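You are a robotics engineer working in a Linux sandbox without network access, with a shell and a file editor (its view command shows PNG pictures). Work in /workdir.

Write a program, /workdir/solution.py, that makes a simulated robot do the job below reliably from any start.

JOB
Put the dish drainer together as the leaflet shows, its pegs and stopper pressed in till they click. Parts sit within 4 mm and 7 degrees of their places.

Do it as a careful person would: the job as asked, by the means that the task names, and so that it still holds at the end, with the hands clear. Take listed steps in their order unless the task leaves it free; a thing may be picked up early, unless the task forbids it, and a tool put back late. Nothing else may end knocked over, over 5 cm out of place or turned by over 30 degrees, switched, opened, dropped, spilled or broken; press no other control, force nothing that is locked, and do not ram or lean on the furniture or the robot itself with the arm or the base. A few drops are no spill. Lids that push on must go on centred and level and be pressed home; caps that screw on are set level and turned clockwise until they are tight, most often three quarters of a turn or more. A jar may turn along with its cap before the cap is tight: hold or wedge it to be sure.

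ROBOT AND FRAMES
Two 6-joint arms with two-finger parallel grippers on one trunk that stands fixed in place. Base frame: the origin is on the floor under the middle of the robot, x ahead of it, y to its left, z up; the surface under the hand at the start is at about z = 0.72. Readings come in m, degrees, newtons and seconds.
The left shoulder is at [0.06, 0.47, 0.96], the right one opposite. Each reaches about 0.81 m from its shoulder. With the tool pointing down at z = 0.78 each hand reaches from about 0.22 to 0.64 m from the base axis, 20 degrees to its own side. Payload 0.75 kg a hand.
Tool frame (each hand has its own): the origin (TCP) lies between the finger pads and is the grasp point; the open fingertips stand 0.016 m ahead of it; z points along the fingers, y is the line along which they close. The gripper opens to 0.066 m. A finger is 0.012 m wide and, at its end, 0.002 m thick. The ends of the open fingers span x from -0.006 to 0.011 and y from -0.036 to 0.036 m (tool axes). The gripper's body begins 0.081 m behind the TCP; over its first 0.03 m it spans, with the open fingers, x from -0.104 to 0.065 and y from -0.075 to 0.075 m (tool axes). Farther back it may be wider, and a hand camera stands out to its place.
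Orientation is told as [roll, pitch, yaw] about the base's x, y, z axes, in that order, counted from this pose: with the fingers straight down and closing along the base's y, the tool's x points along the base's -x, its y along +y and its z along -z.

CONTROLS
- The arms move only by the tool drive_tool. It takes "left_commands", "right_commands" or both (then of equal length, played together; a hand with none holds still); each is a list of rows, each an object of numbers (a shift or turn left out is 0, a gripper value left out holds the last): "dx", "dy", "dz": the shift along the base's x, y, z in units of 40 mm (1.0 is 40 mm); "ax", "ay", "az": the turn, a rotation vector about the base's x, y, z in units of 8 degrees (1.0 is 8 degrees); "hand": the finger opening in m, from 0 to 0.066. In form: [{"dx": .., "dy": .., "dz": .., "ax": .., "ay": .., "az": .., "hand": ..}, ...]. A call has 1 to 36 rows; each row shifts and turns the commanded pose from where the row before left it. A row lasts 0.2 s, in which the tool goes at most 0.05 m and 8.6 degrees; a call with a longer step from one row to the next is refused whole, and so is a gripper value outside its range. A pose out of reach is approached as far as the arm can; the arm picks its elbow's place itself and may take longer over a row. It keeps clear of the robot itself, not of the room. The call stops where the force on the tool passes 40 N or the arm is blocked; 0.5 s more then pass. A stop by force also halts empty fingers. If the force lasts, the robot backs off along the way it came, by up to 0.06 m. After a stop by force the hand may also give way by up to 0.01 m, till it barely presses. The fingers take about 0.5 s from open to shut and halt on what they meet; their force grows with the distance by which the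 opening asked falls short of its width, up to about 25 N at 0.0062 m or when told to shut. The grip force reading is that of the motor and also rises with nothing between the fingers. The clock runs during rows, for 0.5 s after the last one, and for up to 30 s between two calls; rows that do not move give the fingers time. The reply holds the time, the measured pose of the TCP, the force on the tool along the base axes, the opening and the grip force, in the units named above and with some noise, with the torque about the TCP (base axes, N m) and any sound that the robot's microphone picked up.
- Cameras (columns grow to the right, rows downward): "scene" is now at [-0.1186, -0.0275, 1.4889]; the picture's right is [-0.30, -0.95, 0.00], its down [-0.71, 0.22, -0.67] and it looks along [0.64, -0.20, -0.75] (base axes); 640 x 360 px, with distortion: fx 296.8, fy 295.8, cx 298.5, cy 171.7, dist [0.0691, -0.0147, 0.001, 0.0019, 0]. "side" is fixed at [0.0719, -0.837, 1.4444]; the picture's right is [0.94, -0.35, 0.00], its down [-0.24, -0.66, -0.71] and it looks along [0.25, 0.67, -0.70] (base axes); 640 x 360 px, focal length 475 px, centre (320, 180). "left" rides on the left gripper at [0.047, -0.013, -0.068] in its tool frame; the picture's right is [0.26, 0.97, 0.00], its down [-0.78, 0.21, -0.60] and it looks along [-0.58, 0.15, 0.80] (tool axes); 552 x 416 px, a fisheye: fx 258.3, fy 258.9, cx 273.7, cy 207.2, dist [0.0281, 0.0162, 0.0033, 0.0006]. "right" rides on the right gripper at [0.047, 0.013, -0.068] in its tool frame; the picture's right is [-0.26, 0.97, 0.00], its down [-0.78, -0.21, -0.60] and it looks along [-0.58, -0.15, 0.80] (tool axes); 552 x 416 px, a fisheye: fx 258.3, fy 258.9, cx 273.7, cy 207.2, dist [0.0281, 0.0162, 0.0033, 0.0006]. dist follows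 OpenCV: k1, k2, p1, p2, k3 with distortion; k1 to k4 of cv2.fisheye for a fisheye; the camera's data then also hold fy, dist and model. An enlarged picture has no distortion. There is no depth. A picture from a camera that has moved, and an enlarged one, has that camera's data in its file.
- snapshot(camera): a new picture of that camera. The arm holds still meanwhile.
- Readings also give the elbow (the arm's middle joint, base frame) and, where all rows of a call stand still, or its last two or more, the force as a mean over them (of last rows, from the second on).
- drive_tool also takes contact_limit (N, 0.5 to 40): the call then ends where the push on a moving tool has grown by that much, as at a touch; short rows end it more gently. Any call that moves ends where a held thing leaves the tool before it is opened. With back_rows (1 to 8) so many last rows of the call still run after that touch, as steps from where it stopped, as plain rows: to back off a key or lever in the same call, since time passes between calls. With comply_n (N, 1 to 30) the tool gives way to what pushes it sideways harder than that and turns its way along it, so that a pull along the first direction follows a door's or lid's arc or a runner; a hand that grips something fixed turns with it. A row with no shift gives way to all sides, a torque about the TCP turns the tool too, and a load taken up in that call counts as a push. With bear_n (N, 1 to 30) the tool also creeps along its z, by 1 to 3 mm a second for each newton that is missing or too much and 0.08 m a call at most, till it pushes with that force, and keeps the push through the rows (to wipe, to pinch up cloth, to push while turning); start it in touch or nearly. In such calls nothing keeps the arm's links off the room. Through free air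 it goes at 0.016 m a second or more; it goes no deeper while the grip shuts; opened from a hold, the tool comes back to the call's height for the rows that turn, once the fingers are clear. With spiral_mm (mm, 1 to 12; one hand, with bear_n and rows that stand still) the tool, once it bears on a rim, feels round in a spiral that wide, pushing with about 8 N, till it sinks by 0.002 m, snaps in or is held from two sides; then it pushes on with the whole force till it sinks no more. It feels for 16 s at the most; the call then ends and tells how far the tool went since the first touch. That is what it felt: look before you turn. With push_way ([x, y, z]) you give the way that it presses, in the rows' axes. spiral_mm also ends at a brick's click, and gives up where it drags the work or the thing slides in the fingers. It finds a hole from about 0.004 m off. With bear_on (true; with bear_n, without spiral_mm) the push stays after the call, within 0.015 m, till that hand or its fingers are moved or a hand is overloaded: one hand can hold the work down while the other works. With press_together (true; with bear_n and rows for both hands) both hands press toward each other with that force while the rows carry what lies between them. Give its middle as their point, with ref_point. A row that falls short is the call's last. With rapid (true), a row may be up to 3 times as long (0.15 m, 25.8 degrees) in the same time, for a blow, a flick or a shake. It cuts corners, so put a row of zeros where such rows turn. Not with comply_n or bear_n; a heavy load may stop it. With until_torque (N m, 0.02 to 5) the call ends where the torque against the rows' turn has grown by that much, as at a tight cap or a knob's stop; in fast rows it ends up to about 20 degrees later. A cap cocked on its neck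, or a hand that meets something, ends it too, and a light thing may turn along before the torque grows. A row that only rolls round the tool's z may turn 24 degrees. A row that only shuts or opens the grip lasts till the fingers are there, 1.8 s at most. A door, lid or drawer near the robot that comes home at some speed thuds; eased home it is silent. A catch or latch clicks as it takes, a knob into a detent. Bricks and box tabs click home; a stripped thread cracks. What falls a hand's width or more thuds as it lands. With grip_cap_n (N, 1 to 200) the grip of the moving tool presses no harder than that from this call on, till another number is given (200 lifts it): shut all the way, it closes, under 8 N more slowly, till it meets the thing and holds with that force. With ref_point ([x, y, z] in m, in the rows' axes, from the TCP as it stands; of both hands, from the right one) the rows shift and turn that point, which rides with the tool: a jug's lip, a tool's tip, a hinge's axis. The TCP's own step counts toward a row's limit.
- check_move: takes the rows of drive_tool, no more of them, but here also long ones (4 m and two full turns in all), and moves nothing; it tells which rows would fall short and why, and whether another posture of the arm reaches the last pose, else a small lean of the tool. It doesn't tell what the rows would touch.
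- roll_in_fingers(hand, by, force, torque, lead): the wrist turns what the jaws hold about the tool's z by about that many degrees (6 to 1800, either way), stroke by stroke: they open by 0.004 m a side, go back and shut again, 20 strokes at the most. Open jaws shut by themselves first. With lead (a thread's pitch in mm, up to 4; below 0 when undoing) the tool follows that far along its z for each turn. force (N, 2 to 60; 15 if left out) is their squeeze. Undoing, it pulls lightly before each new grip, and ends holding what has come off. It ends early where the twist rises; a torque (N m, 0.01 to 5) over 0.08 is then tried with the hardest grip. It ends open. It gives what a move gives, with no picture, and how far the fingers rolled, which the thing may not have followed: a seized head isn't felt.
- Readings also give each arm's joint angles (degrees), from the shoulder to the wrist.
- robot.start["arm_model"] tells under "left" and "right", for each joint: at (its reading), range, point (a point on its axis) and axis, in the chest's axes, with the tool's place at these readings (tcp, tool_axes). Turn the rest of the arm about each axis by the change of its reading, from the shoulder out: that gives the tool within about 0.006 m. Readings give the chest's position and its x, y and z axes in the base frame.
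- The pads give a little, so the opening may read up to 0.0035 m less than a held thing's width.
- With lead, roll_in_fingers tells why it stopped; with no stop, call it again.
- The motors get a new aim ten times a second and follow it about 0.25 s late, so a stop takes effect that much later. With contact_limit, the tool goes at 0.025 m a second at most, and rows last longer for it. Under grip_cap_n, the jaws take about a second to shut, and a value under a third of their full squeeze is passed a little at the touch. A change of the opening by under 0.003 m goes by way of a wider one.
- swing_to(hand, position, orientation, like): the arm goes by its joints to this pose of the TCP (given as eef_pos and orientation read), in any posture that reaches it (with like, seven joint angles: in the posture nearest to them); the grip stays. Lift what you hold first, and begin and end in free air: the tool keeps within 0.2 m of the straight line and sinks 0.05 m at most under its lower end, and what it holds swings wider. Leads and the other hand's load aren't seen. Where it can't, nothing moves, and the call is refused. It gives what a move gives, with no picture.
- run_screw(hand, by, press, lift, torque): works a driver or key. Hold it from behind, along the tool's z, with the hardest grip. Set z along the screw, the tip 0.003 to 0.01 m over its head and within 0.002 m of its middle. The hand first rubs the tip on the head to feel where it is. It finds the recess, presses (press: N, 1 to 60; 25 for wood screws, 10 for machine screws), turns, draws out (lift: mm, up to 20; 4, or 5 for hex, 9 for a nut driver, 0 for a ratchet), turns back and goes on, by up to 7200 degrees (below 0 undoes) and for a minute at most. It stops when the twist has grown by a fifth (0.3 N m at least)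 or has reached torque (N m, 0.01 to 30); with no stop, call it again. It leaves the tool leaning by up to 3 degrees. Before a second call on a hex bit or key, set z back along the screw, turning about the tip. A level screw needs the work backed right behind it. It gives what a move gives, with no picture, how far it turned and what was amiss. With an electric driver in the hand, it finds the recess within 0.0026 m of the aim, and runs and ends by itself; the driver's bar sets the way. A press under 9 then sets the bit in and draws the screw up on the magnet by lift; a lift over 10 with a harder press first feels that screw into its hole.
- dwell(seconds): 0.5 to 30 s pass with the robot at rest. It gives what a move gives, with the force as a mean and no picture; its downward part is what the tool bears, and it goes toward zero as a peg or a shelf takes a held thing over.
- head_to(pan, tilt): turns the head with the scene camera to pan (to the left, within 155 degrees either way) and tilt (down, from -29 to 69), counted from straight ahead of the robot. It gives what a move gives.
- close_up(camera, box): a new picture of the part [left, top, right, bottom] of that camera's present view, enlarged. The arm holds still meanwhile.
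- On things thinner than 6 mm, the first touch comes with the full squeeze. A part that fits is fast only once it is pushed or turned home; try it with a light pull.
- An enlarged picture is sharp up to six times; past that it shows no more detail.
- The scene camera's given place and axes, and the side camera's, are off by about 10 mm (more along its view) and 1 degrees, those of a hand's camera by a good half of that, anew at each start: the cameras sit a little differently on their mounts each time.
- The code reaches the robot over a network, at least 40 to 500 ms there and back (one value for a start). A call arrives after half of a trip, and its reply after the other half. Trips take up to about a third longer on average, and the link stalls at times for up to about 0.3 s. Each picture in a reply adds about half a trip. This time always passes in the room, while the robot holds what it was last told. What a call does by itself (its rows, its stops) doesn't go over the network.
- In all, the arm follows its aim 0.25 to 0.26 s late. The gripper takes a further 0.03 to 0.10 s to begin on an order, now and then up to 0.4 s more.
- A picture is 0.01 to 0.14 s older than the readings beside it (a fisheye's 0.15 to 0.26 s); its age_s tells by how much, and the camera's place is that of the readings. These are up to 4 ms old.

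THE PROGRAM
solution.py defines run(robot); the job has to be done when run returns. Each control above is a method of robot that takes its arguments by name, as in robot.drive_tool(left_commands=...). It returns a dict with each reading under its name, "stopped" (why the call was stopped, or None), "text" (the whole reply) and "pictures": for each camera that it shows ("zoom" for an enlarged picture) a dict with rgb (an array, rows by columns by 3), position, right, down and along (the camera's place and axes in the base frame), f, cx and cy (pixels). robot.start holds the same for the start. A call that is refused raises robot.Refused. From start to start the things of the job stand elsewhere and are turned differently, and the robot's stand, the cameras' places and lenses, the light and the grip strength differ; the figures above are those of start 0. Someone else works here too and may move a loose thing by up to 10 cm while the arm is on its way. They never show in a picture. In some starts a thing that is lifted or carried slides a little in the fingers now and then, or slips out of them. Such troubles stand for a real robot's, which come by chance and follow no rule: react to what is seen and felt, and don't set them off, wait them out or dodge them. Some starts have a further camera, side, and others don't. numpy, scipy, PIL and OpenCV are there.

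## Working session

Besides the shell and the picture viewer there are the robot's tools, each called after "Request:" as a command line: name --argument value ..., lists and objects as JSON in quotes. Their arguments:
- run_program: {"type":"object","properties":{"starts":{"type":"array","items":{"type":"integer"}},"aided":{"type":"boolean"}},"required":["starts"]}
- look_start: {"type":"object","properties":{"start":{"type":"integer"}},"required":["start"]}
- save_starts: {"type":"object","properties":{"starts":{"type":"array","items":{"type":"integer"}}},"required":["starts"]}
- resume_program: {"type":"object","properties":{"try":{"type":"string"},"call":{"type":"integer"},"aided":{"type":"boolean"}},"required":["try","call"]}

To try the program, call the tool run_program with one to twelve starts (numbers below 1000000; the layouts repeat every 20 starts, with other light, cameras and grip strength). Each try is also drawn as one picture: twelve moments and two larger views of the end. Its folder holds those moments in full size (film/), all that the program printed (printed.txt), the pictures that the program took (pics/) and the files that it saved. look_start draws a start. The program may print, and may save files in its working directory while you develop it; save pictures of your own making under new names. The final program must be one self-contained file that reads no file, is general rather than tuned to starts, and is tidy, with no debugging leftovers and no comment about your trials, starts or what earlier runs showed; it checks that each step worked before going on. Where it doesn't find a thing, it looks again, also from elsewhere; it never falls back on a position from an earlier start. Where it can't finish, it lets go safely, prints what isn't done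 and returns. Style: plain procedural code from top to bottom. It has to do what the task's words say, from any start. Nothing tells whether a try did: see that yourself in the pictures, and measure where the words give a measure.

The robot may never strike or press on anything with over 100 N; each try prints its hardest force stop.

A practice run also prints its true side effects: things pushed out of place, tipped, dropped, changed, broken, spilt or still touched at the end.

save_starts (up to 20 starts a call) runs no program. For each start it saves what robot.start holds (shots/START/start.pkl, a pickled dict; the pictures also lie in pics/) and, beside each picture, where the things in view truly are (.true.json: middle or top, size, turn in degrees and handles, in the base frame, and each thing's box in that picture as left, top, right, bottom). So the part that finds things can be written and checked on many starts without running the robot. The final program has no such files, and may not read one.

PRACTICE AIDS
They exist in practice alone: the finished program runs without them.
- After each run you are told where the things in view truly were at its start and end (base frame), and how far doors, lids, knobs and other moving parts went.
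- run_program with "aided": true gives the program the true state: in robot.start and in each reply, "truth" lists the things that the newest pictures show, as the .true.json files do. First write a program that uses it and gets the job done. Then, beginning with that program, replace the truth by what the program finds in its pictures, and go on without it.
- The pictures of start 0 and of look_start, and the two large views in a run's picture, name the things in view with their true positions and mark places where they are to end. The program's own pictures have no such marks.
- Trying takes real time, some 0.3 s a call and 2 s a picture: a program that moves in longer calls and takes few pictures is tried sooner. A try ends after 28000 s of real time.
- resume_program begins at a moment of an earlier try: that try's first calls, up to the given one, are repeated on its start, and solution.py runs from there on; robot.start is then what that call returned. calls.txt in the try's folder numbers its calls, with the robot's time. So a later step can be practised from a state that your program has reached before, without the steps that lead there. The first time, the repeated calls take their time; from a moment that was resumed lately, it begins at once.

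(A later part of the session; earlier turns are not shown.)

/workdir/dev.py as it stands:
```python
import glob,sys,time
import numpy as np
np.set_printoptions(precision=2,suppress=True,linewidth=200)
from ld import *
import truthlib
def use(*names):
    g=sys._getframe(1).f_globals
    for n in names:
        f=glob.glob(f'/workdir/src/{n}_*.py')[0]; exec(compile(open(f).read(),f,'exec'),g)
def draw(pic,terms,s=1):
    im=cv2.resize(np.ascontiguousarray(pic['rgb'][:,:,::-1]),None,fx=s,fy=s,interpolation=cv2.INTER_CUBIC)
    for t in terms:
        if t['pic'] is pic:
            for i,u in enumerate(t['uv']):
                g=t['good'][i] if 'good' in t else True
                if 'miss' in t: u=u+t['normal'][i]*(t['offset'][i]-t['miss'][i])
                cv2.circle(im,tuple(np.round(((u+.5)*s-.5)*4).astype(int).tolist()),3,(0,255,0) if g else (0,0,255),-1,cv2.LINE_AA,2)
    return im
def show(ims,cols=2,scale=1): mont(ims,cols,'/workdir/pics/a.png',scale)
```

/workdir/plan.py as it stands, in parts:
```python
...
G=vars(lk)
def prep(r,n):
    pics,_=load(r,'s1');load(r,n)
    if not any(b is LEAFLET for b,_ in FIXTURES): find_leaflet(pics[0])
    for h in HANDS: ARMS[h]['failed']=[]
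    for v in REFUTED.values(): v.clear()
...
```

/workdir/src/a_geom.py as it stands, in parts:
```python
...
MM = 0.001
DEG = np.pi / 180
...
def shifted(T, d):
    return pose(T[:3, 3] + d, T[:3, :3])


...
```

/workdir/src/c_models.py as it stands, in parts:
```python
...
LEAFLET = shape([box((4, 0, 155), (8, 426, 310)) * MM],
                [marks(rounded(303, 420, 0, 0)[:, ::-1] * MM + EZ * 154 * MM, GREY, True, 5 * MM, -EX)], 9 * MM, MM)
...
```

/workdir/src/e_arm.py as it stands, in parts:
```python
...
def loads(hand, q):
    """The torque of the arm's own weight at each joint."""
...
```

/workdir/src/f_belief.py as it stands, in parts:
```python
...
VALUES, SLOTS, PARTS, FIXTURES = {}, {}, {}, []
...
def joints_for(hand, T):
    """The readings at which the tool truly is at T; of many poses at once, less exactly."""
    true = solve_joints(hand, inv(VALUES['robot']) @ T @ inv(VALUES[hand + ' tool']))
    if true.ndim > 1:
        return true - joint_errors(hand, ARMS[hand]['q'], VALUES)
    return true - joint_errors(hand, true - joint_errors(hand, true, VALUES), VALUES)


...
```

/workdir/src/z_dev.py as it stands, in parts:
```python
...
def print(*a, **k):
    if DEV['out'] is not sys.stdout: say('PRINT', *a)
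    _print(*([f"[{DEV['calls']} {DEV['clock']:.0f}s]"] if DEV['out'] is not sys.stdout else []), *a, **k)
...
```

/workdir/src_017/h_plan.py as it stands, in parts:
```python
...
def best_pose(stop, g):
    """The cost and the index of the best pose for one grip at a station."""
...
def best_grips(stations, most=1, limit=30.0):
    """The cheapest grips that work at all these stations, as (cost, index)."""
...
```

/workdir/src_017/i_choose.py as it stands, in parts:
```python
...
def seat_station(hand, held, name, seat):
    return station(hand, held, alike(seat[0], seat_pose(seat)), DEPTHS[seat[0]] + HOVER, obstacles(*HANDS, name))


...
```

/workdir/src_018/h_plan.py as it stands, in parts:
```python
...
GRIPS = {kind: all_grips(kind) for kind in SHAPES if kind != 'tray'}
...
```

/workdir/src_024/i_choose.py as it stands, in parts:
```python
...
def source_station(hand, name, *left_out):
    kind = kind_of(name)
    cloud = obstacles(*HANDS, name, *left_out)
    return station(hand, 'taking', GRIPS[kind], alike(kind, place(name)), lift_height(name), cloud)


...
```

```bash
cd /workdir && cat > pj2.py <<'EOF'
import sys,pickle,zlib,glob,numpy as np
np.set_printoptions(precision=2,suppress=True,linewidth=200)
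R=[]
for pat in sys.argv[1:]:
  for f in sorted(glob.glob(f'runs/{pat}*/log.pkl')):
    L=pickle.loads(zlib.decompress(open(f,'rb').read()))
    for n,k,r in L:
        if isinstance(r,dict) and 'clock' in r: last=r
        if n=='follow':
            q0,path,q,_=r
            same=[i for i in range(2,min(7,len(path)-1)) if (path[i]==path[i+1]).all()]
            if same and len(path)>6:
                i=same[-1]+1; m=len(path)-i-1
                held=last[k+'_finger_force']>15
                if held and m>6: continue   # touching pecks
                R.append(np.degrees([path[i]-path[1],path[-1]-path[i],q-path[-1],path[1]-q0]))
R=np.array(R);print(len(R))
for j in range(6):
    d,w,m=R[:,0,j],np.sign(R[:,1,j]),R[:,2,j]
    s=f'joint {j}: '
    for lo,hi in (-99,-1.5),(-1.5,-.7),(-.7,-.3),(-.3,0),(0,.5),(.5,99):
        k=(d*w>lo)&(d*w<=hi)&(abs(R[:,1,j])<.6)
        s+=f' [{lo},{hi}] n{k.sum()} {np.mean((m*w)[k]):+.2f}±{np.std((m*w)[k]):.2f}' if k.any() else ''
    k=abs(R[:,1,j])>=.6
    print(s,f' | long n{k.sum()} {np.mean((m*w)[k]):+.2f}±{np.std((m*w)[k]):.2f}')
EOF
python pj2.py 026; python pj2.py 032; grep -l resume *.py; cat rd.py | head -20
```

```text
431
joint 0:  [-99,-1.5] n4 +0.01±0.09 [-1.5,-0.7] n30 -0.00±0.06 [-0.7,-0.3] n150 +0.01±0.06 [-0.3,0] n99 -0.01±0.08 [0,0.5] n48 +0.00±0.07  | long n100 +0.00±0.07
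joint 1:  [-99,-1.5] n60 +0.40±0.26 [-1.5,-0.7] n37 +0.36±0.26 [-0.7,-0.3] n15 +0.06±0.10 [-0.3,0] n22 +0.03±0.14 [0,0.5] n20 -0.01±0.16 [0.5,99] n28 -0.00±0.15  | long n249 -0.00±0.21
joint 2:  [-99,-1.5] n1 -0.01±0.00 [-1.5,-0.7] n1 +0.06±0.00 [-0.7,-0.3] n7 -0.04±0.08 [-0.3,0] n22 +0.07±0.21 [0,0.5] n20 -0.04±0.14  | long n380 +0.00±0.31
joint 3:  [-99,-1.5] n9 +0.07±0.09 [-1.5,-0.7] n35 -0.02±0.13 [-0.7,-0.3] n88 +0.02±0.14 [-0.3,0] n102 +0.01±0.11 [0,0.5] n58 -0.02±0.14 [0.5,99] n30 +0.04±0.14  | long n109 +0.03±0.24
joint 4:  [-0.7,-0.3] n2 -0.19±0.15 [-0.3,0] n3 +0.16±0.20 [0,0.5] n1 -0.07±0.00 [0.5,99] n1 +0.14±0.00  | long n424 +0.02±0.23
joint 5:  [-99,-1.5] n12 -0.00±0.21 [-1.5,-0.7] n24 +0.06±0.13 [-0.7,-0.3] n99 +0.03±0.16 [-0.3,0] n93 +0.02±0.16 [0,0.5] n64 -0.03±0.19 [0.5,99] n12 +0.02±0.12  | long n127 +0.05±0.24
121
joint 0:  [-99,-1.5] n1 +0.05±0.00 [-1.5,-0.7] n7 -0.05±0.03 [-0.7,-0.3] n60 -0.01±0.06 [-0.3,0] n25 -0.01±0.06 [0,0.5] n8 +0.01±0.05  | long n20 -0.04±0.05
joint 1:  [-99,-1.5] n47 +0.80±0.18 [-1.5,-0.7] n4 +0.56±0.08 [-0.7,-0.3] n3 +0.25±0.08 [-0.3,0] n1 -0.05±0.00 [0,0.5] n5 -0.05±0.19 [0.5,99] n6 +0.10±0.13  | long n55 +0.27±0.39
joint 2:  [-0.3,0] n4 -0.06±0.13 [0,0.5] n2 +0.05±0.00 [0.5,99] n1 -0.12±0.00  | long n114 -0.07±0.24
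joint 3:  [-99,-1.5] n1 +0.31±0.00 [-1.5,-0.7] n13 +0.02±0.15 [-0.7,-0.3] n14 +0.02±0.13 [-0.3,0] n13 -0.04±0.10 [0,0.5] n8 +0.01±0.17 [0.5,99] n4 -0.01±0.10  | long n68 +0.02±0.30
joint 4:  [-0.3,0] n1 -0.14±0.00 [0,0.5] n2 +0.00±0.12  | long n118 +0.04±0.19
joint 5:  [-99,-1.5] n1 -0.11±0.00 [-1.5,-0.7] n4 +0.06±0.11 [-0.7,-0.3] n11 +0.08±0.13 [-0.3,0] n10 +0.07±0.18 [0,0.5] n15 +0.01±0.16 [0.5,99] n1 +0.07±0.00  | long n79 +0.02±0.29
# python rd.py RUN hand from to : readings and book-kept aim
from dev import *
import zlib
def run(r): pass
use(*[f[4] for f in sorted(glob.glob('src/[a-y]_*.py'))])
np.set_printoptions(precision=1,suppress=True,linewidth=200)
L=pickle.loads(zlib.decompress(open(glob.glob(f'runs/{sys.argv[1]}*')[0]+'/log.pkl','rb').read()));h=sys.argv[2]
C=[x for x in L if x[0] not in('look','follow')];aim=None
for i,(n,kw,r) in enumerate(C):
    if n=='swing_to' and kw['hand']==h: aim=read_pose({h+'_eef_pos':kw['position'],h+'_orientation':kw['orientation']},h)
    elif n=='drive_tool' and h+'_commands' in kw:
        for row in kw[h+'_commands']: aim=nudged(aim,np.array([row.get(a,0) for a in('dx','dy','dz','ax','ay','az')])*ROW_UNITS)
    else: continue
    take_readings(r);q=ARMS[h]['q'];a=solve_joints(h,aim)
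    if int(sys.argv[3])<=i+1<=int(sys.argv[4]): print(i+1,n[:5],np.array(r[h+'_eef_pos'])*1000,r[h+'_orientation'],'q',(q/DEG).round(0),'F',r[h+'_contact_force'],'q-aim',((q+lead(h,q,0)-a)/DEG).round(1),difference(chain(h,q+lead(h,q,0))[0],aim)[:3]/MM)
```

```bash
cd /workdir && cat runs/031_start712/printed.txt; ls runs/031_start712; grep -n "PICK\|=====" runs/032_start712/out.txt | grep -A1 "cup\|divider" | cut -c1-200; grep -n "def refute" -A14 src/g_find.py; grep -n "refut" src/*.py
```

```text
Trouble: the right arm was stopped: stopped in row 10 (right hand): the held thing left the tool; the commanded pose is now the measured one
Trouble: no hand can take the next part
Trouble: no hand can take the next part
Trouble: the divider 1 does not find its way in
Trouble: the divider 1 does not find its way in
Trouble: the divider 1 does not find its way in
The dish drainer is put together.
calls.txt
film.png
printed.txt
solution.py
465:[616 1112s] ===== ('cup', 0)
467:[617 1112s] PICK right cup 1 [48.5  0.  85. ] z [ 0.62  0.29 -0.73] at [ 184.03 -304.12   -8.15] axis [-0.02  0.    1.  ]
477:[630 1136s] ===== ('cup', 0)
495:[653 1174s] ===== ('divider', 0)
496:[653 1174s] PICK right divider 1 [  0.   12.  100.5] z [-0.    0.77 -0.64] at [ -49.64 -244.91   -0.6 ] axis [-0. -0.  1.]
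504:[665 1197s] ===== ('divider', 0)
536:[703 1280s] ===== ('divider', 0)
190:def refute(name):
191-    """Forgets a part that has turned out not to be as it was believed."""
192-    REFUTED[kind_of(name)].append(place(name))
193-    forget(name)
194-
195-
196-def note_part(name, T, pic):
197-    """From one side only, a loose part's distance is less sure than its direction."""
198-    kind = kind_of(name)
199-    upright = len(with_holder(kind, T)) > 1
200-    depth = 3 if upright else 12 if kind in HOLDERS else 7
201-    ray = np.r_[unit(T[:3, 3] - world()[0][pic['camera']][:3, 3]), 0, 0, 0] * depth * MM
202-    shift = 2 if pic['camera'] == 'scene' else 5
203-    believe(name, T, np.c_[part_spread(kind, T, shift, 1.2 if upright else 3.5), ray])
204-    PARTS[name].update(known=True, seat=None)
src/g_find.py:190:def refute(name):
src/g_find.py:212:    A pose ranks lower where a closer look has refuted it, and far from where the part was last seen."""
src/i_choose.py:164:        refute(name)
src/j_act.py:89:            refute(name)
```

```bash
cd /workdir && cat src/g_find.py; cat plan.py; cat dry.py
```

```text
# ---------------------------------------------------------------- finding the parts

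KIT = dict(peg=3, divider=1, cup=1, hoop=6, rail=2, stopper=1)
ROUND = 'stopper', 'peg'
TEAL_PARTS = 'stopper', 'peg', 'cup'
REFUTED = {kind: [] for kind in KIT}
COARSENESS = dict(cup=8, rail=8, divider=4, peg=4, hoop=4, stopper=2)

# The tilts (about its x and y, in degrees) at which each kind of part can rest; the first is upright.
RESTS = dict(cup=[(0, 0), (90, 0), (0, 90), (180, 0)], rail=[(0, 0), (0, 90)], divider=[(0, 0), (0, 90)],
             peg=[(0, 0), (90, 0)], hoop=[(0, 0), (90, 0)], stopper=[(0, 0), (47, 0), (113, 0)])
# And those at which it may lean on something else.
LEANS = dict(cup=[], rail=[(0, 45)], divider=[(0, 25), (0, 45), (0, 65)], peg=[(25, 0), (50, 0), (72, 0)],
             hoop=[(22, 0), (45, 0), (68, 0)], stopper=[(80, 0)])


def kind_of(name):
    return PARTS[name]['kind']


def corners(name, margin=0.0):
    """The corners of a box round a part."""
    body = SHAPES[kind_of(name)]
    return apply(place(name), box(body['middle'], np.ptp(body['points'], axis=0) + 2 * margin))


def part_spread(kind, T, shift, turn, point=None):
    """Doubt about a part's pose T, which turns about a point of the part.

    A round part's spin doesn't matter, and the tray stays flat on the board."""
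    shifts = np.broadcast_to(shift, 3) * [1, 1, kind != 'tray']
    turns = np.broadcast_to(turn, 3) * ([0, 0, .3] if kind == 'tray' else [1, 1, kind not in ROUND])
    lever = SHAPES[kind]['middle'] if point is None else point
    return np.kron(np.eye(2), T[:3, :3]) @ pose_spread(shifts, turns, lever)


def doubt_part(name, shift, turn):
    """A part may have moved; if it is held, it turns about the finger pads."""
    pads = apply(inv(VALUES[name]), EZ * 8 * MM) if holder_of(name) else None
    doubt(name, part_spread(kind_of(name), VALUES[name], shift, turn, pads))


def resting_poses(kind, tilt, step):
    """A part at rest over the origin, turned by steps that move its ends about so far."""
    body, R = SHAPES[kind], rot(np.multiply([*tilt, 0], DEG))
    points, middle = body['points'] @ R.T, R @ body['middle']
    span = 2 * np.pi if any(tilt) else 0 if kind in ROUND else np.pi
    n = int(span * np.linalg.norm((points - middle)[:, :2], axis=1).max() / step) + 1
    return [turned(EZ * span * k / n) @ pose(-np.r_[middle[:2], points[:, 2].min()], R) for k in range(n)]


def with_holder(kind, T, body=None):
    """A part's body, and the holder without which it could not stand up."""
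    return [(body or SHAPES[kind], T)] + ([(HOLDERS[kind], T)] if kind in HOLDERS and T[2, 2] > .95 else [])


def shows_teal(pic, camera, spot):
    uv = project(pic, apply(inv(camera), box(spot + [0, 0, .06], (.14, .14, .12))))
    (left, top), (right, bottom) = (np.clip(v, 0, 1e4).astype(int) for v in (uv.min(0), uv.max(0)))
    return (hues(smoothed(pic)[top:bottom:2, left:right:2])[1] > .12).sum() > 10


def likely_poses(pic, kind, body, poses, spots, shrink):
    """The best shifts of these poses in a square round each spot, by their match of edges, best first."""
    camera, found = world()[0][pic['camera']], []
    n = 160 // shrink + 1
    steps = np.stack(np.meshgrid(*[np.linspace(-.07, .07, n)] * 2), -1).reshape(-1, 2)
    motions = view_motions(lambda x: ([camera], [(None, pose([*x, 0]))]), 2, [0])
    for spot in spots:
        if kind in TEAL_PARTS and not shows_teal(pic, camera, spot):
            continue
        for T in poses:
            terms = edge_terms([pic], [camera], with_holder(kind, shifted(T, spot), body), motions, 50)
            if terms and len(terms[0]['uv']) >= 25:
                score = (map_scores(terms[0], steps, shrink) / len(terms[0]['uv'])).reshape(n, n)
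                score -= .7 * cv2.blur(score, (n // 3, n // 3))
                peaks = np.flatnonzero(score == cv2.dilate(score, np.ones((5, 5))))
                found += [(score.flat[k], T, spot + [*steps[k], 0]) for k in peaks[np.argsort(-score.flat[peaks])[:4]]]
    return (shifted(T, d) for _, T, d in sorted(found, key=lambda row: -row[0]))


def over_tray(points):
    return (abs(apply(inv(VALUES['tray']), points)[:, :2]) < [.11, .16]).all(1).any()


def inner_points(kind):
    cloud, middle = thinned(SHAPES[kind]['cloud'], 150), SHAPES[kind]['middle']
    return cloud if kind == 'hoop' else cloud * .8 + middle * .2


def overlaps(kind, T, bodies, share=.15):
    cloud = apply(T, inner_points(kind))
    return any((clearance(body, apply(inv(U), cloud)) < 0).mean() > share for body, U in bodies if body is not BOARD)


def lowered(kind, T, eye):
    """The pose moved along the line of sight till the part rests on the ground or, if fallen, on what lies there."""
    body = SHAPES[kind]
    middle = apply(T, body['middle'])
    poses = [shifted(T, (middle - eye) * height / (middle - eye)[2]) for height in np.arange(TABLE, .04, MM)]
    low = next((k for k, U in enumerate(poses) if ground_gap(apply(U, body['cloud'])) > -.7 * MM), 0)
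    near = [(other, U) for other, U in world()[1].values()
            if T[2, 2] < .95 and np.linalg.norm(apply(U, other['middle']) - middle) < other['radius'] + body['radius']]
    return next((U for U in poses[low::3] if not overlaps(kind, U, near, .05)), poses[low])


def count_near(kind, T, poses):
    """How many of these poses look nearly the same as T."""
    body = SHAPES[kind]
    points = box(body['middle'], (0, 0, .06) if kind in ROUND else .06)
    both = apply(T, points), apply(T @ turned(EZ * np.pi), points)
    return sum(min(np.linalg.norm(p - apply(U, points), axis=1).max() for p in both) < 12 * MM for U in poses)


def hues_at(pic, uv):
    return hues(cv2.remap(smoothed(pic), uv[None].astype(np.float32), None, cv2.INTER_LINEAR)[0])


def colour_share(pic, camera, kind, T, others):
    """The share of a part's visible surface that has the colour of its kind."""
    points = apply(T, surface([box((0, 0, 116 * MM), 7 * MM)], 2 * MM) if kind == 'peg' else inner_points(kind))
    points = points[in_picture(pic, project(pic, apply(inv(camera), points)))]
    for other, U in others:
        points = points[~blocked(other, apply(inv(U), camera[:3, 3]), apply(inv(U), points), .98, 0)]
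    if len(points) < 15:
        return 0
    total, teal, yellow = hues_at(pic, project(pic, apply(inv(camera), points)))
    yellow, even = yellow - STATE['white'], abs(total / np.median(total) - 1) < .15
    return np.mean(dict(hoop=1, divider=even & (teal < .08) & (yellow < .22), rail=yellow > .07).get(kind, teal > .08))


def contrast_share(camera, kind, T, term):
    """How well what shows in and round an outline tells this kind of part from others."""
    marked = is_mark(term['rows'])
    inside, outside = (hues_at(term['pic'], term['uv'] + d * term['normal']) for d in (2, -3))
    if kind == 'hoop':
        level = abs(term['rows'][:, 3:6] @ T[2, :3]) < .6
        apart = inside[0] < .9 * outside[0] if over_tray(T[None, :3, 3]) else inside[2] < outside[2] - .025
        facing = abs(unit(T[:3, 3] - camera[:3, 3]) @ T[:3, 1])
        return apart[level].sum() / max(level.sum(), 1) * min(1, facing / .3)
    if kind == 'divider' and T[2, 2] > .95:
        feet = [apply(inv(camera) @ T, np.linspace([x, -20, 8], [x, 20, 8], 9) * MM) for x in (-10, 10)]
        darkest = np.min([hues_at(term['pic'], project(term['pic'], foot))[0] for foot in feet], 0)
        return term['good'].mean() * (1 + (darkest < .7 * np.median(inside[0])).mean()) / 2
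    if kind == 'rail':
        return term['good'][marked].mean() if marked.sum() > 12 else .5
    teal = term['kind'] == TEAL
    fitting = outside[1][teal] < .08 if kind in ('cup', 'stopper') else term['good'][~teal]
    return (fitting.sum() / max(len(fitting), 1)) ** (.5 if kind == 'peg' and T[2, 2] < .95 else 1)


def tried_pose(pic, kind, T):
    """How well a part fits the picture near this pose, and its fitted pose; no merit at all where it can't be."""
    cameras, bodies = world()
    camera, own, others = cameras[pic['camera']], with_holder(kind, T), list(bodies.values())
    below = apply(T, SHAPES[kind]['middle']) * [1, 1, 0] + [0, 0, 2 * TABLE]
    if (len(own) > 1 and (over_tray(apply(T, own[1][0]['points'])) or T[2, 3] < TABLE / 2)
            or clearance(GROUND, below[None])[0] > 0 or colour_share(pic, camera, kind, T, own[1:] + others) < .45
            or overlaps(kind, T, others) or len(visible_samples(pic, camera, own + others, 0, 100)) < 35):
        return 0, T
    root = part_spread(kind, T, 4, (1, 1, 4) if len(own) > 1 else 7 if T[2, 2] > .95 else 10)
    root[2] *= .1 if len(own) > 1 else .5
    result = fit([pic], lambda x: ([camera], with_holder(kind, nudged(T, x), DETAILED.get(kind)) + others), root, [0])
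    if not result['terms']:
        return 0, T
    T = nudged(T, result['x'])
    if overlaps(kind, T, others) or count_near(kind, T, [U for body, U in others if body is SHAPES[kind]]):
        return 0, T
    colours = colour_share(pic, camera, kind, T, with_holder(kind, T)[1:] + others)
    edges = result['share'][0] * min(1, result['good'][0] / 40)
    return np.sqrt(edges * colours * contrast_share(camera, kind, T, result['terms'][0])) + .01, T


def missing(*kinds):
    return [name for name, part in PARTS.items() if part['kind'] in kinds and not part['known']]


def loose_parts(*kinds):
    return [name for name, part in PARTS.items()
            if part['kind'] in kinds and part['known'] and not part['seat'] and not holder_of(name)]


def forget(name):
    PARTS[name].update(known=False, seat=None)
    STATE['surveyed'] = False


def refute(name):
    """Forgets a part that has turned out not to be as it was believed."""
    REFUTED[kind_of(name)].append(place(name))
    forget(name)


def note_part(name, T, pic):
    """From one side only, a loose part's distance is less sure than its direction."""
    kind = kind_of(name)
    upright = len(with_holder(kind, T)) > 1
    depth = 3 if upright else 12 if kind in HOLDERS else 7
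    ray = np.r_[unit(T[:3, 3] - world()[0][pic['camera']][:3, 3]), 0, 0, 0] * depth * MM
    shift = 2 if pic['camera'] == 'scene' else 5
    believe(name, T, np.c_[part_spread(kind, T, shift, 1.2 if upright else 3.5), ray])
    PARTS[name].update(known=True, seat=None)
    if upright and not count_near(kind, T, [U for body, U in FIXTURES if body is HOLDERS[kind]]):
        FIXTURES.append((HOLDERS[kind], pose(T[:3, 3] * [1, 1, 0], turn_between(T[:3, 2], EZ) @ T[:3, :3])))


def note_if_likely(pic, kind, T, least):
    """Notes a part near this pose if it ranks high enough.

    A pose ranks lower where a closer look has refuted it, and far from where the part was last seen."""
    merit, T = tried_pose(pic, kind, T)
    away = min((np.linalg.norm((VALUES[name] - T)[:2, 3]) for name in missing(kind) if name in VALUES), default=0)
    rank = merit - .12 * count_near(kind, T, REFUTED[kind]) - .25 * max(0, away - .12)
    if merit > max(.48, .63 - .05 * STATE['searches']) and rank > least:
        note_part(missing(kind)[0], T, pic)
    return rank, T


def search_for(pic, kind, tilts, spots):
    """Looks round these spots for missing parts of one kind. Notes clear matches, and gives the others."""
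    shrink, eye, doubtful, tried = COARSENESS[kind], world()[0][pic['camera']][:3, 3], [], []
    for body, tilt in product(SOUGHT[kind], tilts):
        enough = len(doubtful) + 12 + 2 * len(missing(kind))
        poses = resting_poses(kind, tilt, 1.5 * shrink * MM) if missing(kind) else []
        for T in islice(likely_poses(pic, kind, body, poses, spots, shrink), 400):
            if not missing(kind) or len(doubtful) >= enough:
                break
            T = lowered(kind, T, eye)
            if not any(np.linalg.norm(difference(T, U) * [1, 1, 1, .05, .05, .05]) < 8 * MM for U in tried):
                rank, U = note_if_likely(pic, kind, T, .95 if kind == 'stopper' else .86)
                if rank > 0:
                    tried += [T, U]
                    doubtful.append((rank, kind, U))
    return doubtful


def find_parts(pic, spots, fallen):
    """Tall parts first, as they may hide low ones. Doubtful matches are tried again once the clear ones are known."""
    def tilts(kind):
        return RESTS[kind] + LEANS[kind] * bool(STATE['searches']) if fallen or kind == 'stopper' else RESTS[kind][:1]

    for kinds in ('peg', 'divider', 'cup', 'hoop'), ('rail',), ('stopper',):
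        doubtful = [row for kind in kinds for row in search_for(pic, kind, tilts(kind), spots)]
        for least in (.8, .72, .45):
            for rank, kind, T in sorted(doubtful, key=lambda row: -row[0]):
                if missing(kind) and rank > .4:
                    note_if_likely(pic, kind, T, least)


def table_spots():
    """The middles of squares that cover what the arms can reach of the table."""
    spots = apply(VALUES['robot'], [[x, y, 0] for x in np.arange(.2, .8, .14) for y in np.arange(-.56, .6, .14)])
    return spots * [1, 1, 0]


def survey_picture():
    """A sharp picture of the whole table, put together from enlarged ones of the head camera."""
    view = STATE['robot'].start['pictures']['scene']
    places = [(int(view['cx']) - 262 + 125 * i, int(view['cy']) - 118 + 78 * j) for j in range(3) for i in range(4)]
    tiles = [STATE['robot'].close_up(camera='scene', box=[left, top, left + 149, top + 84]) for left, top in places]
    return dict(mosaic([tile['pictures']['zoom'] for tile in tiles]), camera='scene')


def find_leaflet(pic):
    """The leaflet leans behind the board, where the hands must keep clear of it."""
    camera, root = world()[0]['scene'], pose_spread((6, 15, 1), (.3, .3, 2.5))
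    poses = [pose([.155, y, TABLE], rot(EY * 28 * DEG)) for y in np.linspace(-.15, .15, 11)]
    results = [(fit([pic], lambda x: ([camera], [(LEAFLET, nudged(T, x))]), root, [0]), T) for T in poses]
    result, T = max(results, key=lambda row: row[0]['good'][0])
    FIXTURES.append((LEAFLET, nudged(T, result['x'])))


def find_tray(pic):
    """Looks for the tray. The first time, this lays the world's frame where it stands."""
    if not STATE['framed']:
        STATE['head'] = camera_pose(pic)
        VALUES['robot'] = pose([0, 0, -.72 + TABLE])
    spots = table_spots()
    spots = spots[(abs(apply(inv(VALUES['robot']), spots)[:, :2] - [.5, 0]) < .2).all(1)]
    poses = likely_poses(pic, 'tray', None, [turned(EZ * a * DEG) for a in range(-28, 29, 4)], spots, 8)
    camera = world()[0]['scene']
    root = part_spread('tray', np.eye(4), 8, 7) if STATE['framed'] else pose_spread(8, 2)
    results = [(fit([pic], lambda x: ([camera], [(SHAPES['tray'], nudged(T, x))]), root, [0]), T)
               for T in islice(poses, 6)]
    result, T = max(results, key=lambda row: row[0]['share'][0])
    T = nudged(T, result['x'])
    T = pose(T[:3, 3], turn_between(T[:3, 2], EZ) @ T[:3, :3])
    if STATE['framed']:
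        believe('tray', T, part_spread('tray', T, 3, 4))
    else:
        believe('robot', inv(T) @ VALUES['robot'], pose_spread((10, 10, 2), (.15, .15, 1.5)))
        floor = project(pic, apply(inv(world()[0]['scene']), box((-.028, 0, FLOOR), (.04, .2, 0))))
        STATE['white'] = np.median(hues_at(pic, floor)[2])
    PARTS['tray']['known'] = True
    if absorb([pic], ['tray'])['tray'] != 'seen':
        PARTS['tray']['known'] = False
        raise Trouble('the tray is not to be seen')
    STATE['framed'] = True
# python plan.py RUN look kind [idx] : planner on a logged state
from lk import *
import lk
G=vars(lk)
def prep(r,n):
    pics,_=load(r,'s1');load(r,n)
    if not any(b is LEAFLET for b,_ in FIXTURES): find_leaflet(pics[0])
    for h in HANDS: ARMS[h]['failed']=[]
    for v in REFUTED.values(): v.clear()
if __name__=='__main__':
    prep(sys.argv[1],sys.argv[2])
    for k in sys.argv[3:]:
        seat=next(s for s in SEATS if s[0]==k and not part_in(s))
        names=loose_parts(k)
        for n in names:
            others=[m for m in names if m!=n]
            lp=G['loose_parts'];G['loose_parts']=lambda *a:[n]
            t0=time.time()
            try: choose_pickup(seat)
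            except Trouble as e: G['_print'](n,e); PARTS[n]['known']=True
            G['loose_parts']=lp;G['_print']('time',round(time.time()-t0,1))
# python dry.py layouts... : whole program against an ideal robot, to catch logic and planning errors
from simstart import *
import simstart,io,contextlib
G=vars(simstart)
class Mock:
    class Refused(Exception): pass
    def __init__(s):
        s.q={h:ARMS[h]['q'].copy() for h in HANDS};s.cmd={h:chain(h,s.q[h]+lead(h,s.q[h],0))[0] for h in HANDS};s.w={h:.066 for h in HANDS};s.t=0;s.start={}
        for h in HANDS: ARMS[h].update(aim=s.cmd[h].copy())
    def reply(s,heard=None):
        r=dict(stopped=None,heard=heard,clock=s.t)
        for h in HANDS:
            T=chain(h,s.q[h])[0];R=T[:3,:3]@DOWN;q=s.q[h].copy();q[[0,3,5]]*=-SIDE[h]
            r.update({h+'_eef_pos':T[:3,3],h+'_orientation':np.degrees([np.arctan2(R[2,1],R[2,2]),-np.arcsin(R[2,0]),np.arctan2(R[1,0],R[0,0])]),h+'_joint angles':np.degrees(np.insert(q,2,0)),h+'_gripper_width':s.w[h],h+'_contact_force':0})
        return r
    def drive_tool(s,**kw):
        (k,rows),=kw.items();h=k.split('_')[0];heard=None;s.t+=.2*len(rows)+1
        for r in rows:
            d=np.array([r.get(a,0) for a in('dx','dy','dz','ax','ay','az')])*np.r_[[.04]*3,[8*DEG]*3]
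            s.cmd[h]=nudged(s.cmd[h],d);a=solve_joints(h,s.cmd[h])
            if abs(a-s.q[h]).max()>.5: say('!!JUMP',h,(a/DEG).round(),(s.q[h]/DEG).round())
            s.q[h]=np.clip(s.q[h],a-lead(h,a,1),a-lead(h,a,-1))
            if 'hand' in r: s.w[h]=r['hand'] if r['hand'] else ARMS[h]['grip']['width']-.001
        ARMS[h]['q']=s.q[h]
        n,seat=ARMS[h]['holds'],DEV.get('seat')
        if n and seat and kind_of(n)==seat[0]:
            m=misfit(n,seat)
            if abs(m[:,:2]).max()<.02 and m[:,2].max()<DEPTHS[seat[0]]-.001 and 'hand' not in rows[0]:
                s.q[h]=joints_for(h,tool_over(n,seat,max(0,m[:,2].mean())));heard='snap' if seat[0] in ROUND and m[0,2]<0 else None
        cl=obstacles(h,n,'tray') ;g=gap_between(moving_bodies(h,s.q[h],s.w[h])[2:4],cl)
        if g<.002: say('!!NEAR',h,round(g*1000,1))
        return s.reply(heard)
    def swing_to(s,**k): raise s.Refused('swing')
def dry(i):
    if os.path.exists(f'worlds/{i}.pkl'): devload(pickle.load(open(f'worlds/{i}.pkl','rb')))
    else: offline(i);PARTS['tray']=dict(kind='tray',known=True,seat=None)
    if not any(b is LEAFLET for b,_ in FIXTURES): FIXTURES.append((LEAFLET,pose([.155,{2:.03,12:.027,19:-.063}.get(i,-.02),TABLE],rot(EY*28*DEG))))
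    STATE.update(framed=True,surveyed=True,searches=0,snapped=False)
    for h in HANDS: ARMS[h].update(failed=[],holds=None,grip=None,unsure=False,calibrated=True,opening=.066)
    for v in REFUTED.values(): v.clear()
    DEV.update(calls=0,pics=0,clock=0,log=[],out=open(f'/tmp/dry{i}.txt','w'));STATE['robot']=Spy(Mock())
    def tp(c,p=None): DEV['pics']+=1
    def sv():
        for h in HANDS: park(h)
        for p in PARTS.values(): p['known']=True
        STATE['surveyed']=True
    G.update(holes_off=lambda *a:0,take_picture=tp,absorb=lambda p,n:dict.fromkeys(n,'seen'),survey=sv)
    t0=time.time();o=io.StringIO()
    with contextlib.redirect_stdout(o): ok=assemble()
    L=open(f'/tmp/dry{i}.txt').read()
    _p(i,ok,DEV['calls'],'calls',DEV['pics'],'pics',round(DEV['clock']),'s; cpu',round(time.time()-t0),{k:L.count(k) for k in('HANDOVER','PUTDOWN','JUMP','NEAR','DRAW') if k in L},o.getvalue().replace('\n','; ')[:600],flush=True)
_p=G['_print']
for i in sys.argv[1:]: dry(int(i))
```

```bash
cd /workdir && head -3 runs/031_start712/calls.txt | cut -c1-200; wc -l runs/031_start712/calls.txt; python - <<'EOF'
import re
L=open('/workdir/runs/031_start712/calls.txt').read().split('\n')
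run=0
for i,l in enumerate(L):
    if 'close_up' in l: run+=1
    else:
        if run>=10: print('survey ending at',l[:80],run)
        run=0
    if re.search('stop|snap|click|thud',l): print(l[:200])
EOF
ls runs/032_start712/looks | wc -l; sed -n 460,470p runs/032_start712/out.txt | cut -c1-160
```

```text
1 2.1 s swing_to
2 3.5 s swing_to
3 4.7 s head_to
864 runs/031_start712/calls.txt
survey ending at 16 31.8 s drive_tool 12
18 32.7 s snapshot
21 37.0 s snapshot
24 42.4 s snapshot
29 55.6 s snapshot
32 59.8 s snapshot
35 65.2 s snapshot
77 146.3 s snapshot
80 149.1 s snapshot
82 152.6 s snapshot
85 157.0 s snapshot
90 169.1 s snapshot
94 173.9 s snapshot
101 184.1 s snapshot
107 190.1 s snapshot
112 197.5 s snapshot
120 206.9 s snapshot
128 215.9 s snapshot
136 225.9 s snapshot
143 239.8 s snapshot
146 242.8 s snapshot
148 246.4 s snapshot
151 250.8 s snapshot
survey ending at 174 300.0 s drive_tool 13
176 300.8 s snapshot
179 303.9 s snapshot
181 307.5 s snapshot
184 311.9 s snapshot
187 319.7 s snapshot
192 328.4 s snapshot
200 347.1 s snapshot
203 349.8 s snapshot
205 353.2 s snapshot
208 357.6 s snapshot
213 371.0 s snapshot
217 375.6 s snapshot
224 385.9 s snapshot
229 391.4 s snapshot
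survey ending at 249 422.6 s drive_tool 12
254 426.6 s snapshot
256 430.0 s snapshot
259 434.6 s snapshot
297 500.9 s snapshot
299 504.4 s snapshot
302 509.2 s snapshot
332 555.6 s snapshot
334 559.3 s snapshot
337 564.1 s snapshot
340 571.1 s snapshot
344 575.7 s snapshot
352 589.8 s snapshot
366 609.4 s snapshot
368 613.1 s snapshot
371 617.8 s snapshot
374 625.7 s snapshot
378 630.1 s snapshot
386 642.7 s snapshot
397 656.6 s snapshot
400 659.3 s snapshot
402 663.0 s snapshot
405 667.8 s snapshot
408 675.2 s snapshot
412 679.7 s snapshot
420 692.7 s snapshot
431 707.8 s snapshot
434 710.5 s snapshot
436 714.0 s snapshot
439 718.8 s snapshot
442 726.4 s snapshot
446 730.6 s snapshot
456 748.1 s snapshot
473 788.8 s snapshot
476 793.4 s snapshot
480 806.1 s snapshot
485 815.0 s snapshot
489 820.9 s snapshot
493 826.9 s snapshot
525 900.5 s snapshot
528 905.3 s snapshot
531 915.6 s snapshot
536 922.8 s snapshot
540 928.7 s snapshot
544 934.8 s snapshot
576 997.4 s snapshot
579 1002.3 s snapshot
survey ending at 636 1105.5 s drive_tool 12
survey ending at 652 1130.4 s drive_tool 12
185
[612 1104s] push 5.0 [-1.1 -2.2  5.7] tilt [-0.1  0.6] [0.9, 2.0, 8.3]
[613 1106s] drive_tool HEARD snap STOPPED None
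[613 1106s] push 7.0 [-2.9 -4.4  1.5] tilt [0.4 1.1] [-13.2, -9.0, 10.6]
[615 1109s] fingers right 28 -> 27.9
[616 1112s] SEATED peg 1 [ 0. -0.  0.] tilt [0. 0.] tray [-39.1  13.2] 1.0
[616 1112s] ===== ('cup', 0)
[617 1112s] L153  odd 0.0  cup 1:HIDDEN 0.1s
[617 1112s] PICK right cup 1 [48.5  0.  85. ] z [ 0.62  0.29 -0.73] at [ 184.03 -304.12   -8.15] axis [-0.02  0.    1.  ]
[621 1122s] L154 r:cup1=254/350 s:cup1=133/207 odd 1.9 r1.7mm/0.72  0.3s
[623 1124s] L155 r:cup1=237/350 odd 1.1 r0.5mm/0.07  0.2s
[624 1128s] peck [ 2.15 -0.67 -0.04]
```

View /workdir/runs/031_start712/film.png

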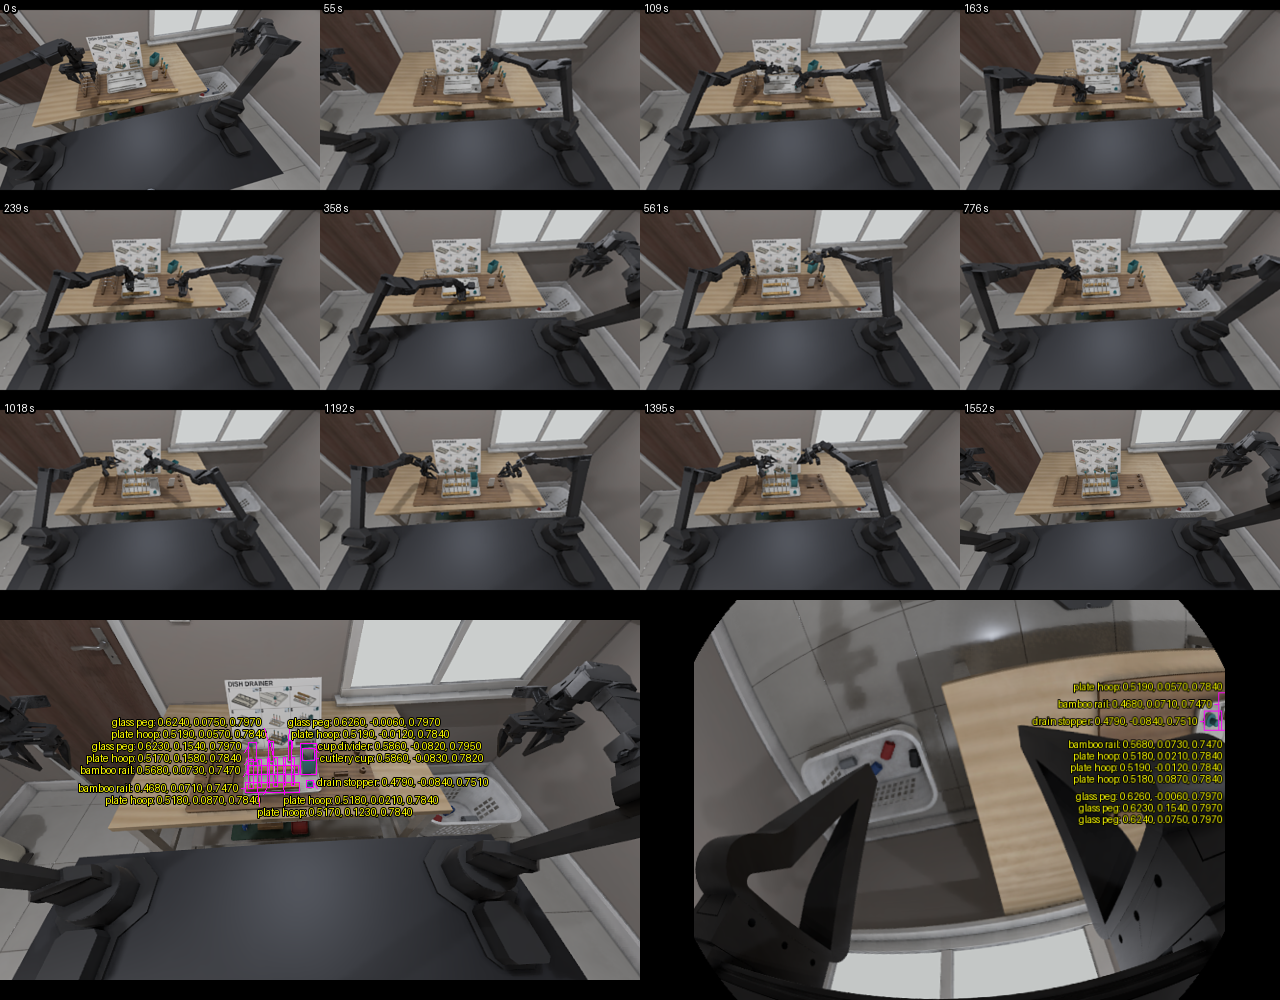

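```bash
cd /workdir && cat lk.py | head -30; cat > t7.py <<'EOF'
from plan import *
P=G['_print']
prep('032_start712','153')
n='cup 1';seat=('cup',0);T0=VALUES[n].copy()
P(T0, [(T[:3,3], 'leaf' if b is LEAFLET else '') for b,T in FIXTURES][-5:])
for dx,dy in (0,0),(4,0),(8,0),(12,0),(20,0),(30,0),(8,8),(8,-8),(-8,0):
    VALUES[n]=shifted(T0,np.array([dx,dy,0])*MM)
    src=source_station('right',n); st=seat_station('right',GRIPS['cup'],n,seat)
    a=best_grips([src],3,99);b=best_grips([src,st],3,99)
    P(dx,dy,'src',[(round(c,1),g) for c,g in a],'both',[(round(c,1),g) for c,g in b],'finite',np.isfinite(src['cost']).sum(), (joints_for('right',src['tools'][a[0][1],best_pose(src,a[0][1])[1]])/DEG).round() if a else '', src['rise'])
EOF
python t7.py
```

```text
# python lk.py RUN n1 n2 ... : redo logged looks and draw them
from dev import *
import zlib
def run(r): pass
use(*[f[4] for f in sorted(glob.glob('src/[a-y]_*.py'))],'z')
DEV['save']=False
def load(runname,n):
    d=pickle.loads(zlib.decompress(open(sorted(glob.glob(f'/workdir/runs/{runname}*'),key=len)[0]+f'/looks/{n}.pkl','rb').read()));devload(d)
    return [dict(p,rgb=cv2.imdecode(j,1)[:,:,::-1].copy()) for p,j in zip(d['pics'],d['jp'])],d['names']
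def redo(runname,n,W=640):
    pics,names=load(runname,n);DEV['n']=n-1;keep=[]
    global _match
    m0=_match
    def m(p,nm): r=m0(p,nm);keep.append(r);return r
    _match=m;absorb(pics,names);_match=m0
    ims=[]
    for p in pics:
        s=min(W/p['rgb'].shape[1],W*.75/p['rgb'].shape[0]) if p['rgb'].shape[1]<900 else 1
        im=draw(p,keep[0]['terms'],s);cv2.putText(im,f"{n} {p['camera']}",(3,14),0,.5,(0,255,255),1);ims.append(im)
    return ims
if __name__=='__main__':
    ims=[i for n in sys.argv[2:] for i in redo(sys.argv[1],int(n))]
    show(ims,min(3,len(ims)))
import builtins;P=builtins.print
[[-0.68 -0.74 -0.02  0.18]
 [ 0.74 -0.68  0.   -0.3 ]
 [-0.01 -0.01  1.   -0.01]
 [ 0.    0.    0.    1.  ]] [(array([ 0.11,  0.28, -0.  ]), ''), (array([-0.09,  0.28,  0.  ]), ''), (array([-0.01,  0.28,  0.  ]), ''), (array([ 0.03,  0.28, -0.  ]), ''), (array([-0.05,  0.28, -0.  ]), '')]
0 0 src [(np.float64(6.4), np.int64(23)), (np.float64(8.7), np.int64(80)), (np.float64(8.9), np.int64(81))] both [(np.float64(10.0), np.int64(80)), (np.float64(11.3), np.int64(65)), (np.float64(12.0), np.int64(66))] finite 28 [ 13.  66.  41.  40.  37. -57.] 0.025
4 0 src [(np.float64(8.3), np.int64(23)), (np.float64(8.9), np.int64(80)), (np.float64(9.1), np.int64(81))] both [(np.float64(10.3), np.int64(80)), (np.float64(13.0), np.int64(65)), (np.float64(13.2), np.int64(66))] finite 24 [ 13.  68.  38.  38.  38. -55.] 0.025
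8 0 src [(np.float64(9.3), np.int64(80)), (np.float64(9.4), np.int64(81)), (np.float64(10.2), np.int64(26))] both [(np.float64(10.7), np.int64(80)), (np.float64(15.8), np.int64(66)), (np.float64(20.5), np.int64(481))] finite 19 [ 17.  64.  41.   8.  35. -38.] 0.025
12 0 src [(np.float64(9.9), np.int64(81)), (np.float64(10.0), np.int64(80)), (np.float64(10.4), np.int64(26))] both [(np.float64(11.3), np.int64(80)), (np.float64(21.8), np.int64(84)), (np.float64(22.1), np.int64(481))] finite 16 [ 17.  65.  40.   8.  36. 142.] 0.025
20 0 src [(np.float64(12.0), np.int64(5)), (np.float64(12.3), np.int64(27)), (np.float64(12.6), np.int64(26))] both [(np.float64(22.1), np.int64(84)), (np.float64(27.6), np.int64(70))] finite 10 [ 14.  66.  48.  69.  22. -97.] 0.025
30 0 src [(np.float64(23.6), np.int64(85)), (np.float64(23.8), np.int64(84)), (np.float64(26.1), np.int64(11))] both [(np.float64(25.1), np.int64(84))] finite 5 [ 19.  67.  38. -11.  30. 153.] 0.025
8 8 src [(np.float64(9.6), np.int64(80)), (np.float64(9.7), np.int64(81)), (np.float64(10.4), np.int64(26))] both [(np.float64(11.0), np.int64(80)), (np.float64(21.6), np.int64(481)), (np.float64(21.7), np.int64(480))] finite 16 [ 18.  65.  40.   7.  36. -36.] 0.025
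8 -8 src [(np.float64(9.1), np.int64(80)), (np.float64(9.2), np.int64(81)), (np.float64(10.1), np.int64(26))] both [(np.float64(10.4), np.int64(80)), (np.float64(14.0), np.int64(66)), (np.float64(14.3), np.int64(65))] finite 22 [ 16.  63.  43.   9.  35. -39.] 0.025
-8 0 src [(np.float64(5.2), np.int64(23)), (np.float64(8.4), np.int64(80)), (np.float64(8.6), np.int64(81))] both [(np.float64(9.7), np.int64(80)), (np.float64(10.3), np.int64(65)), (np.float64(11.1), np.int64(63))] finite 40 [ 13.  63.  46.  42.  35. -60.] 0.025
```

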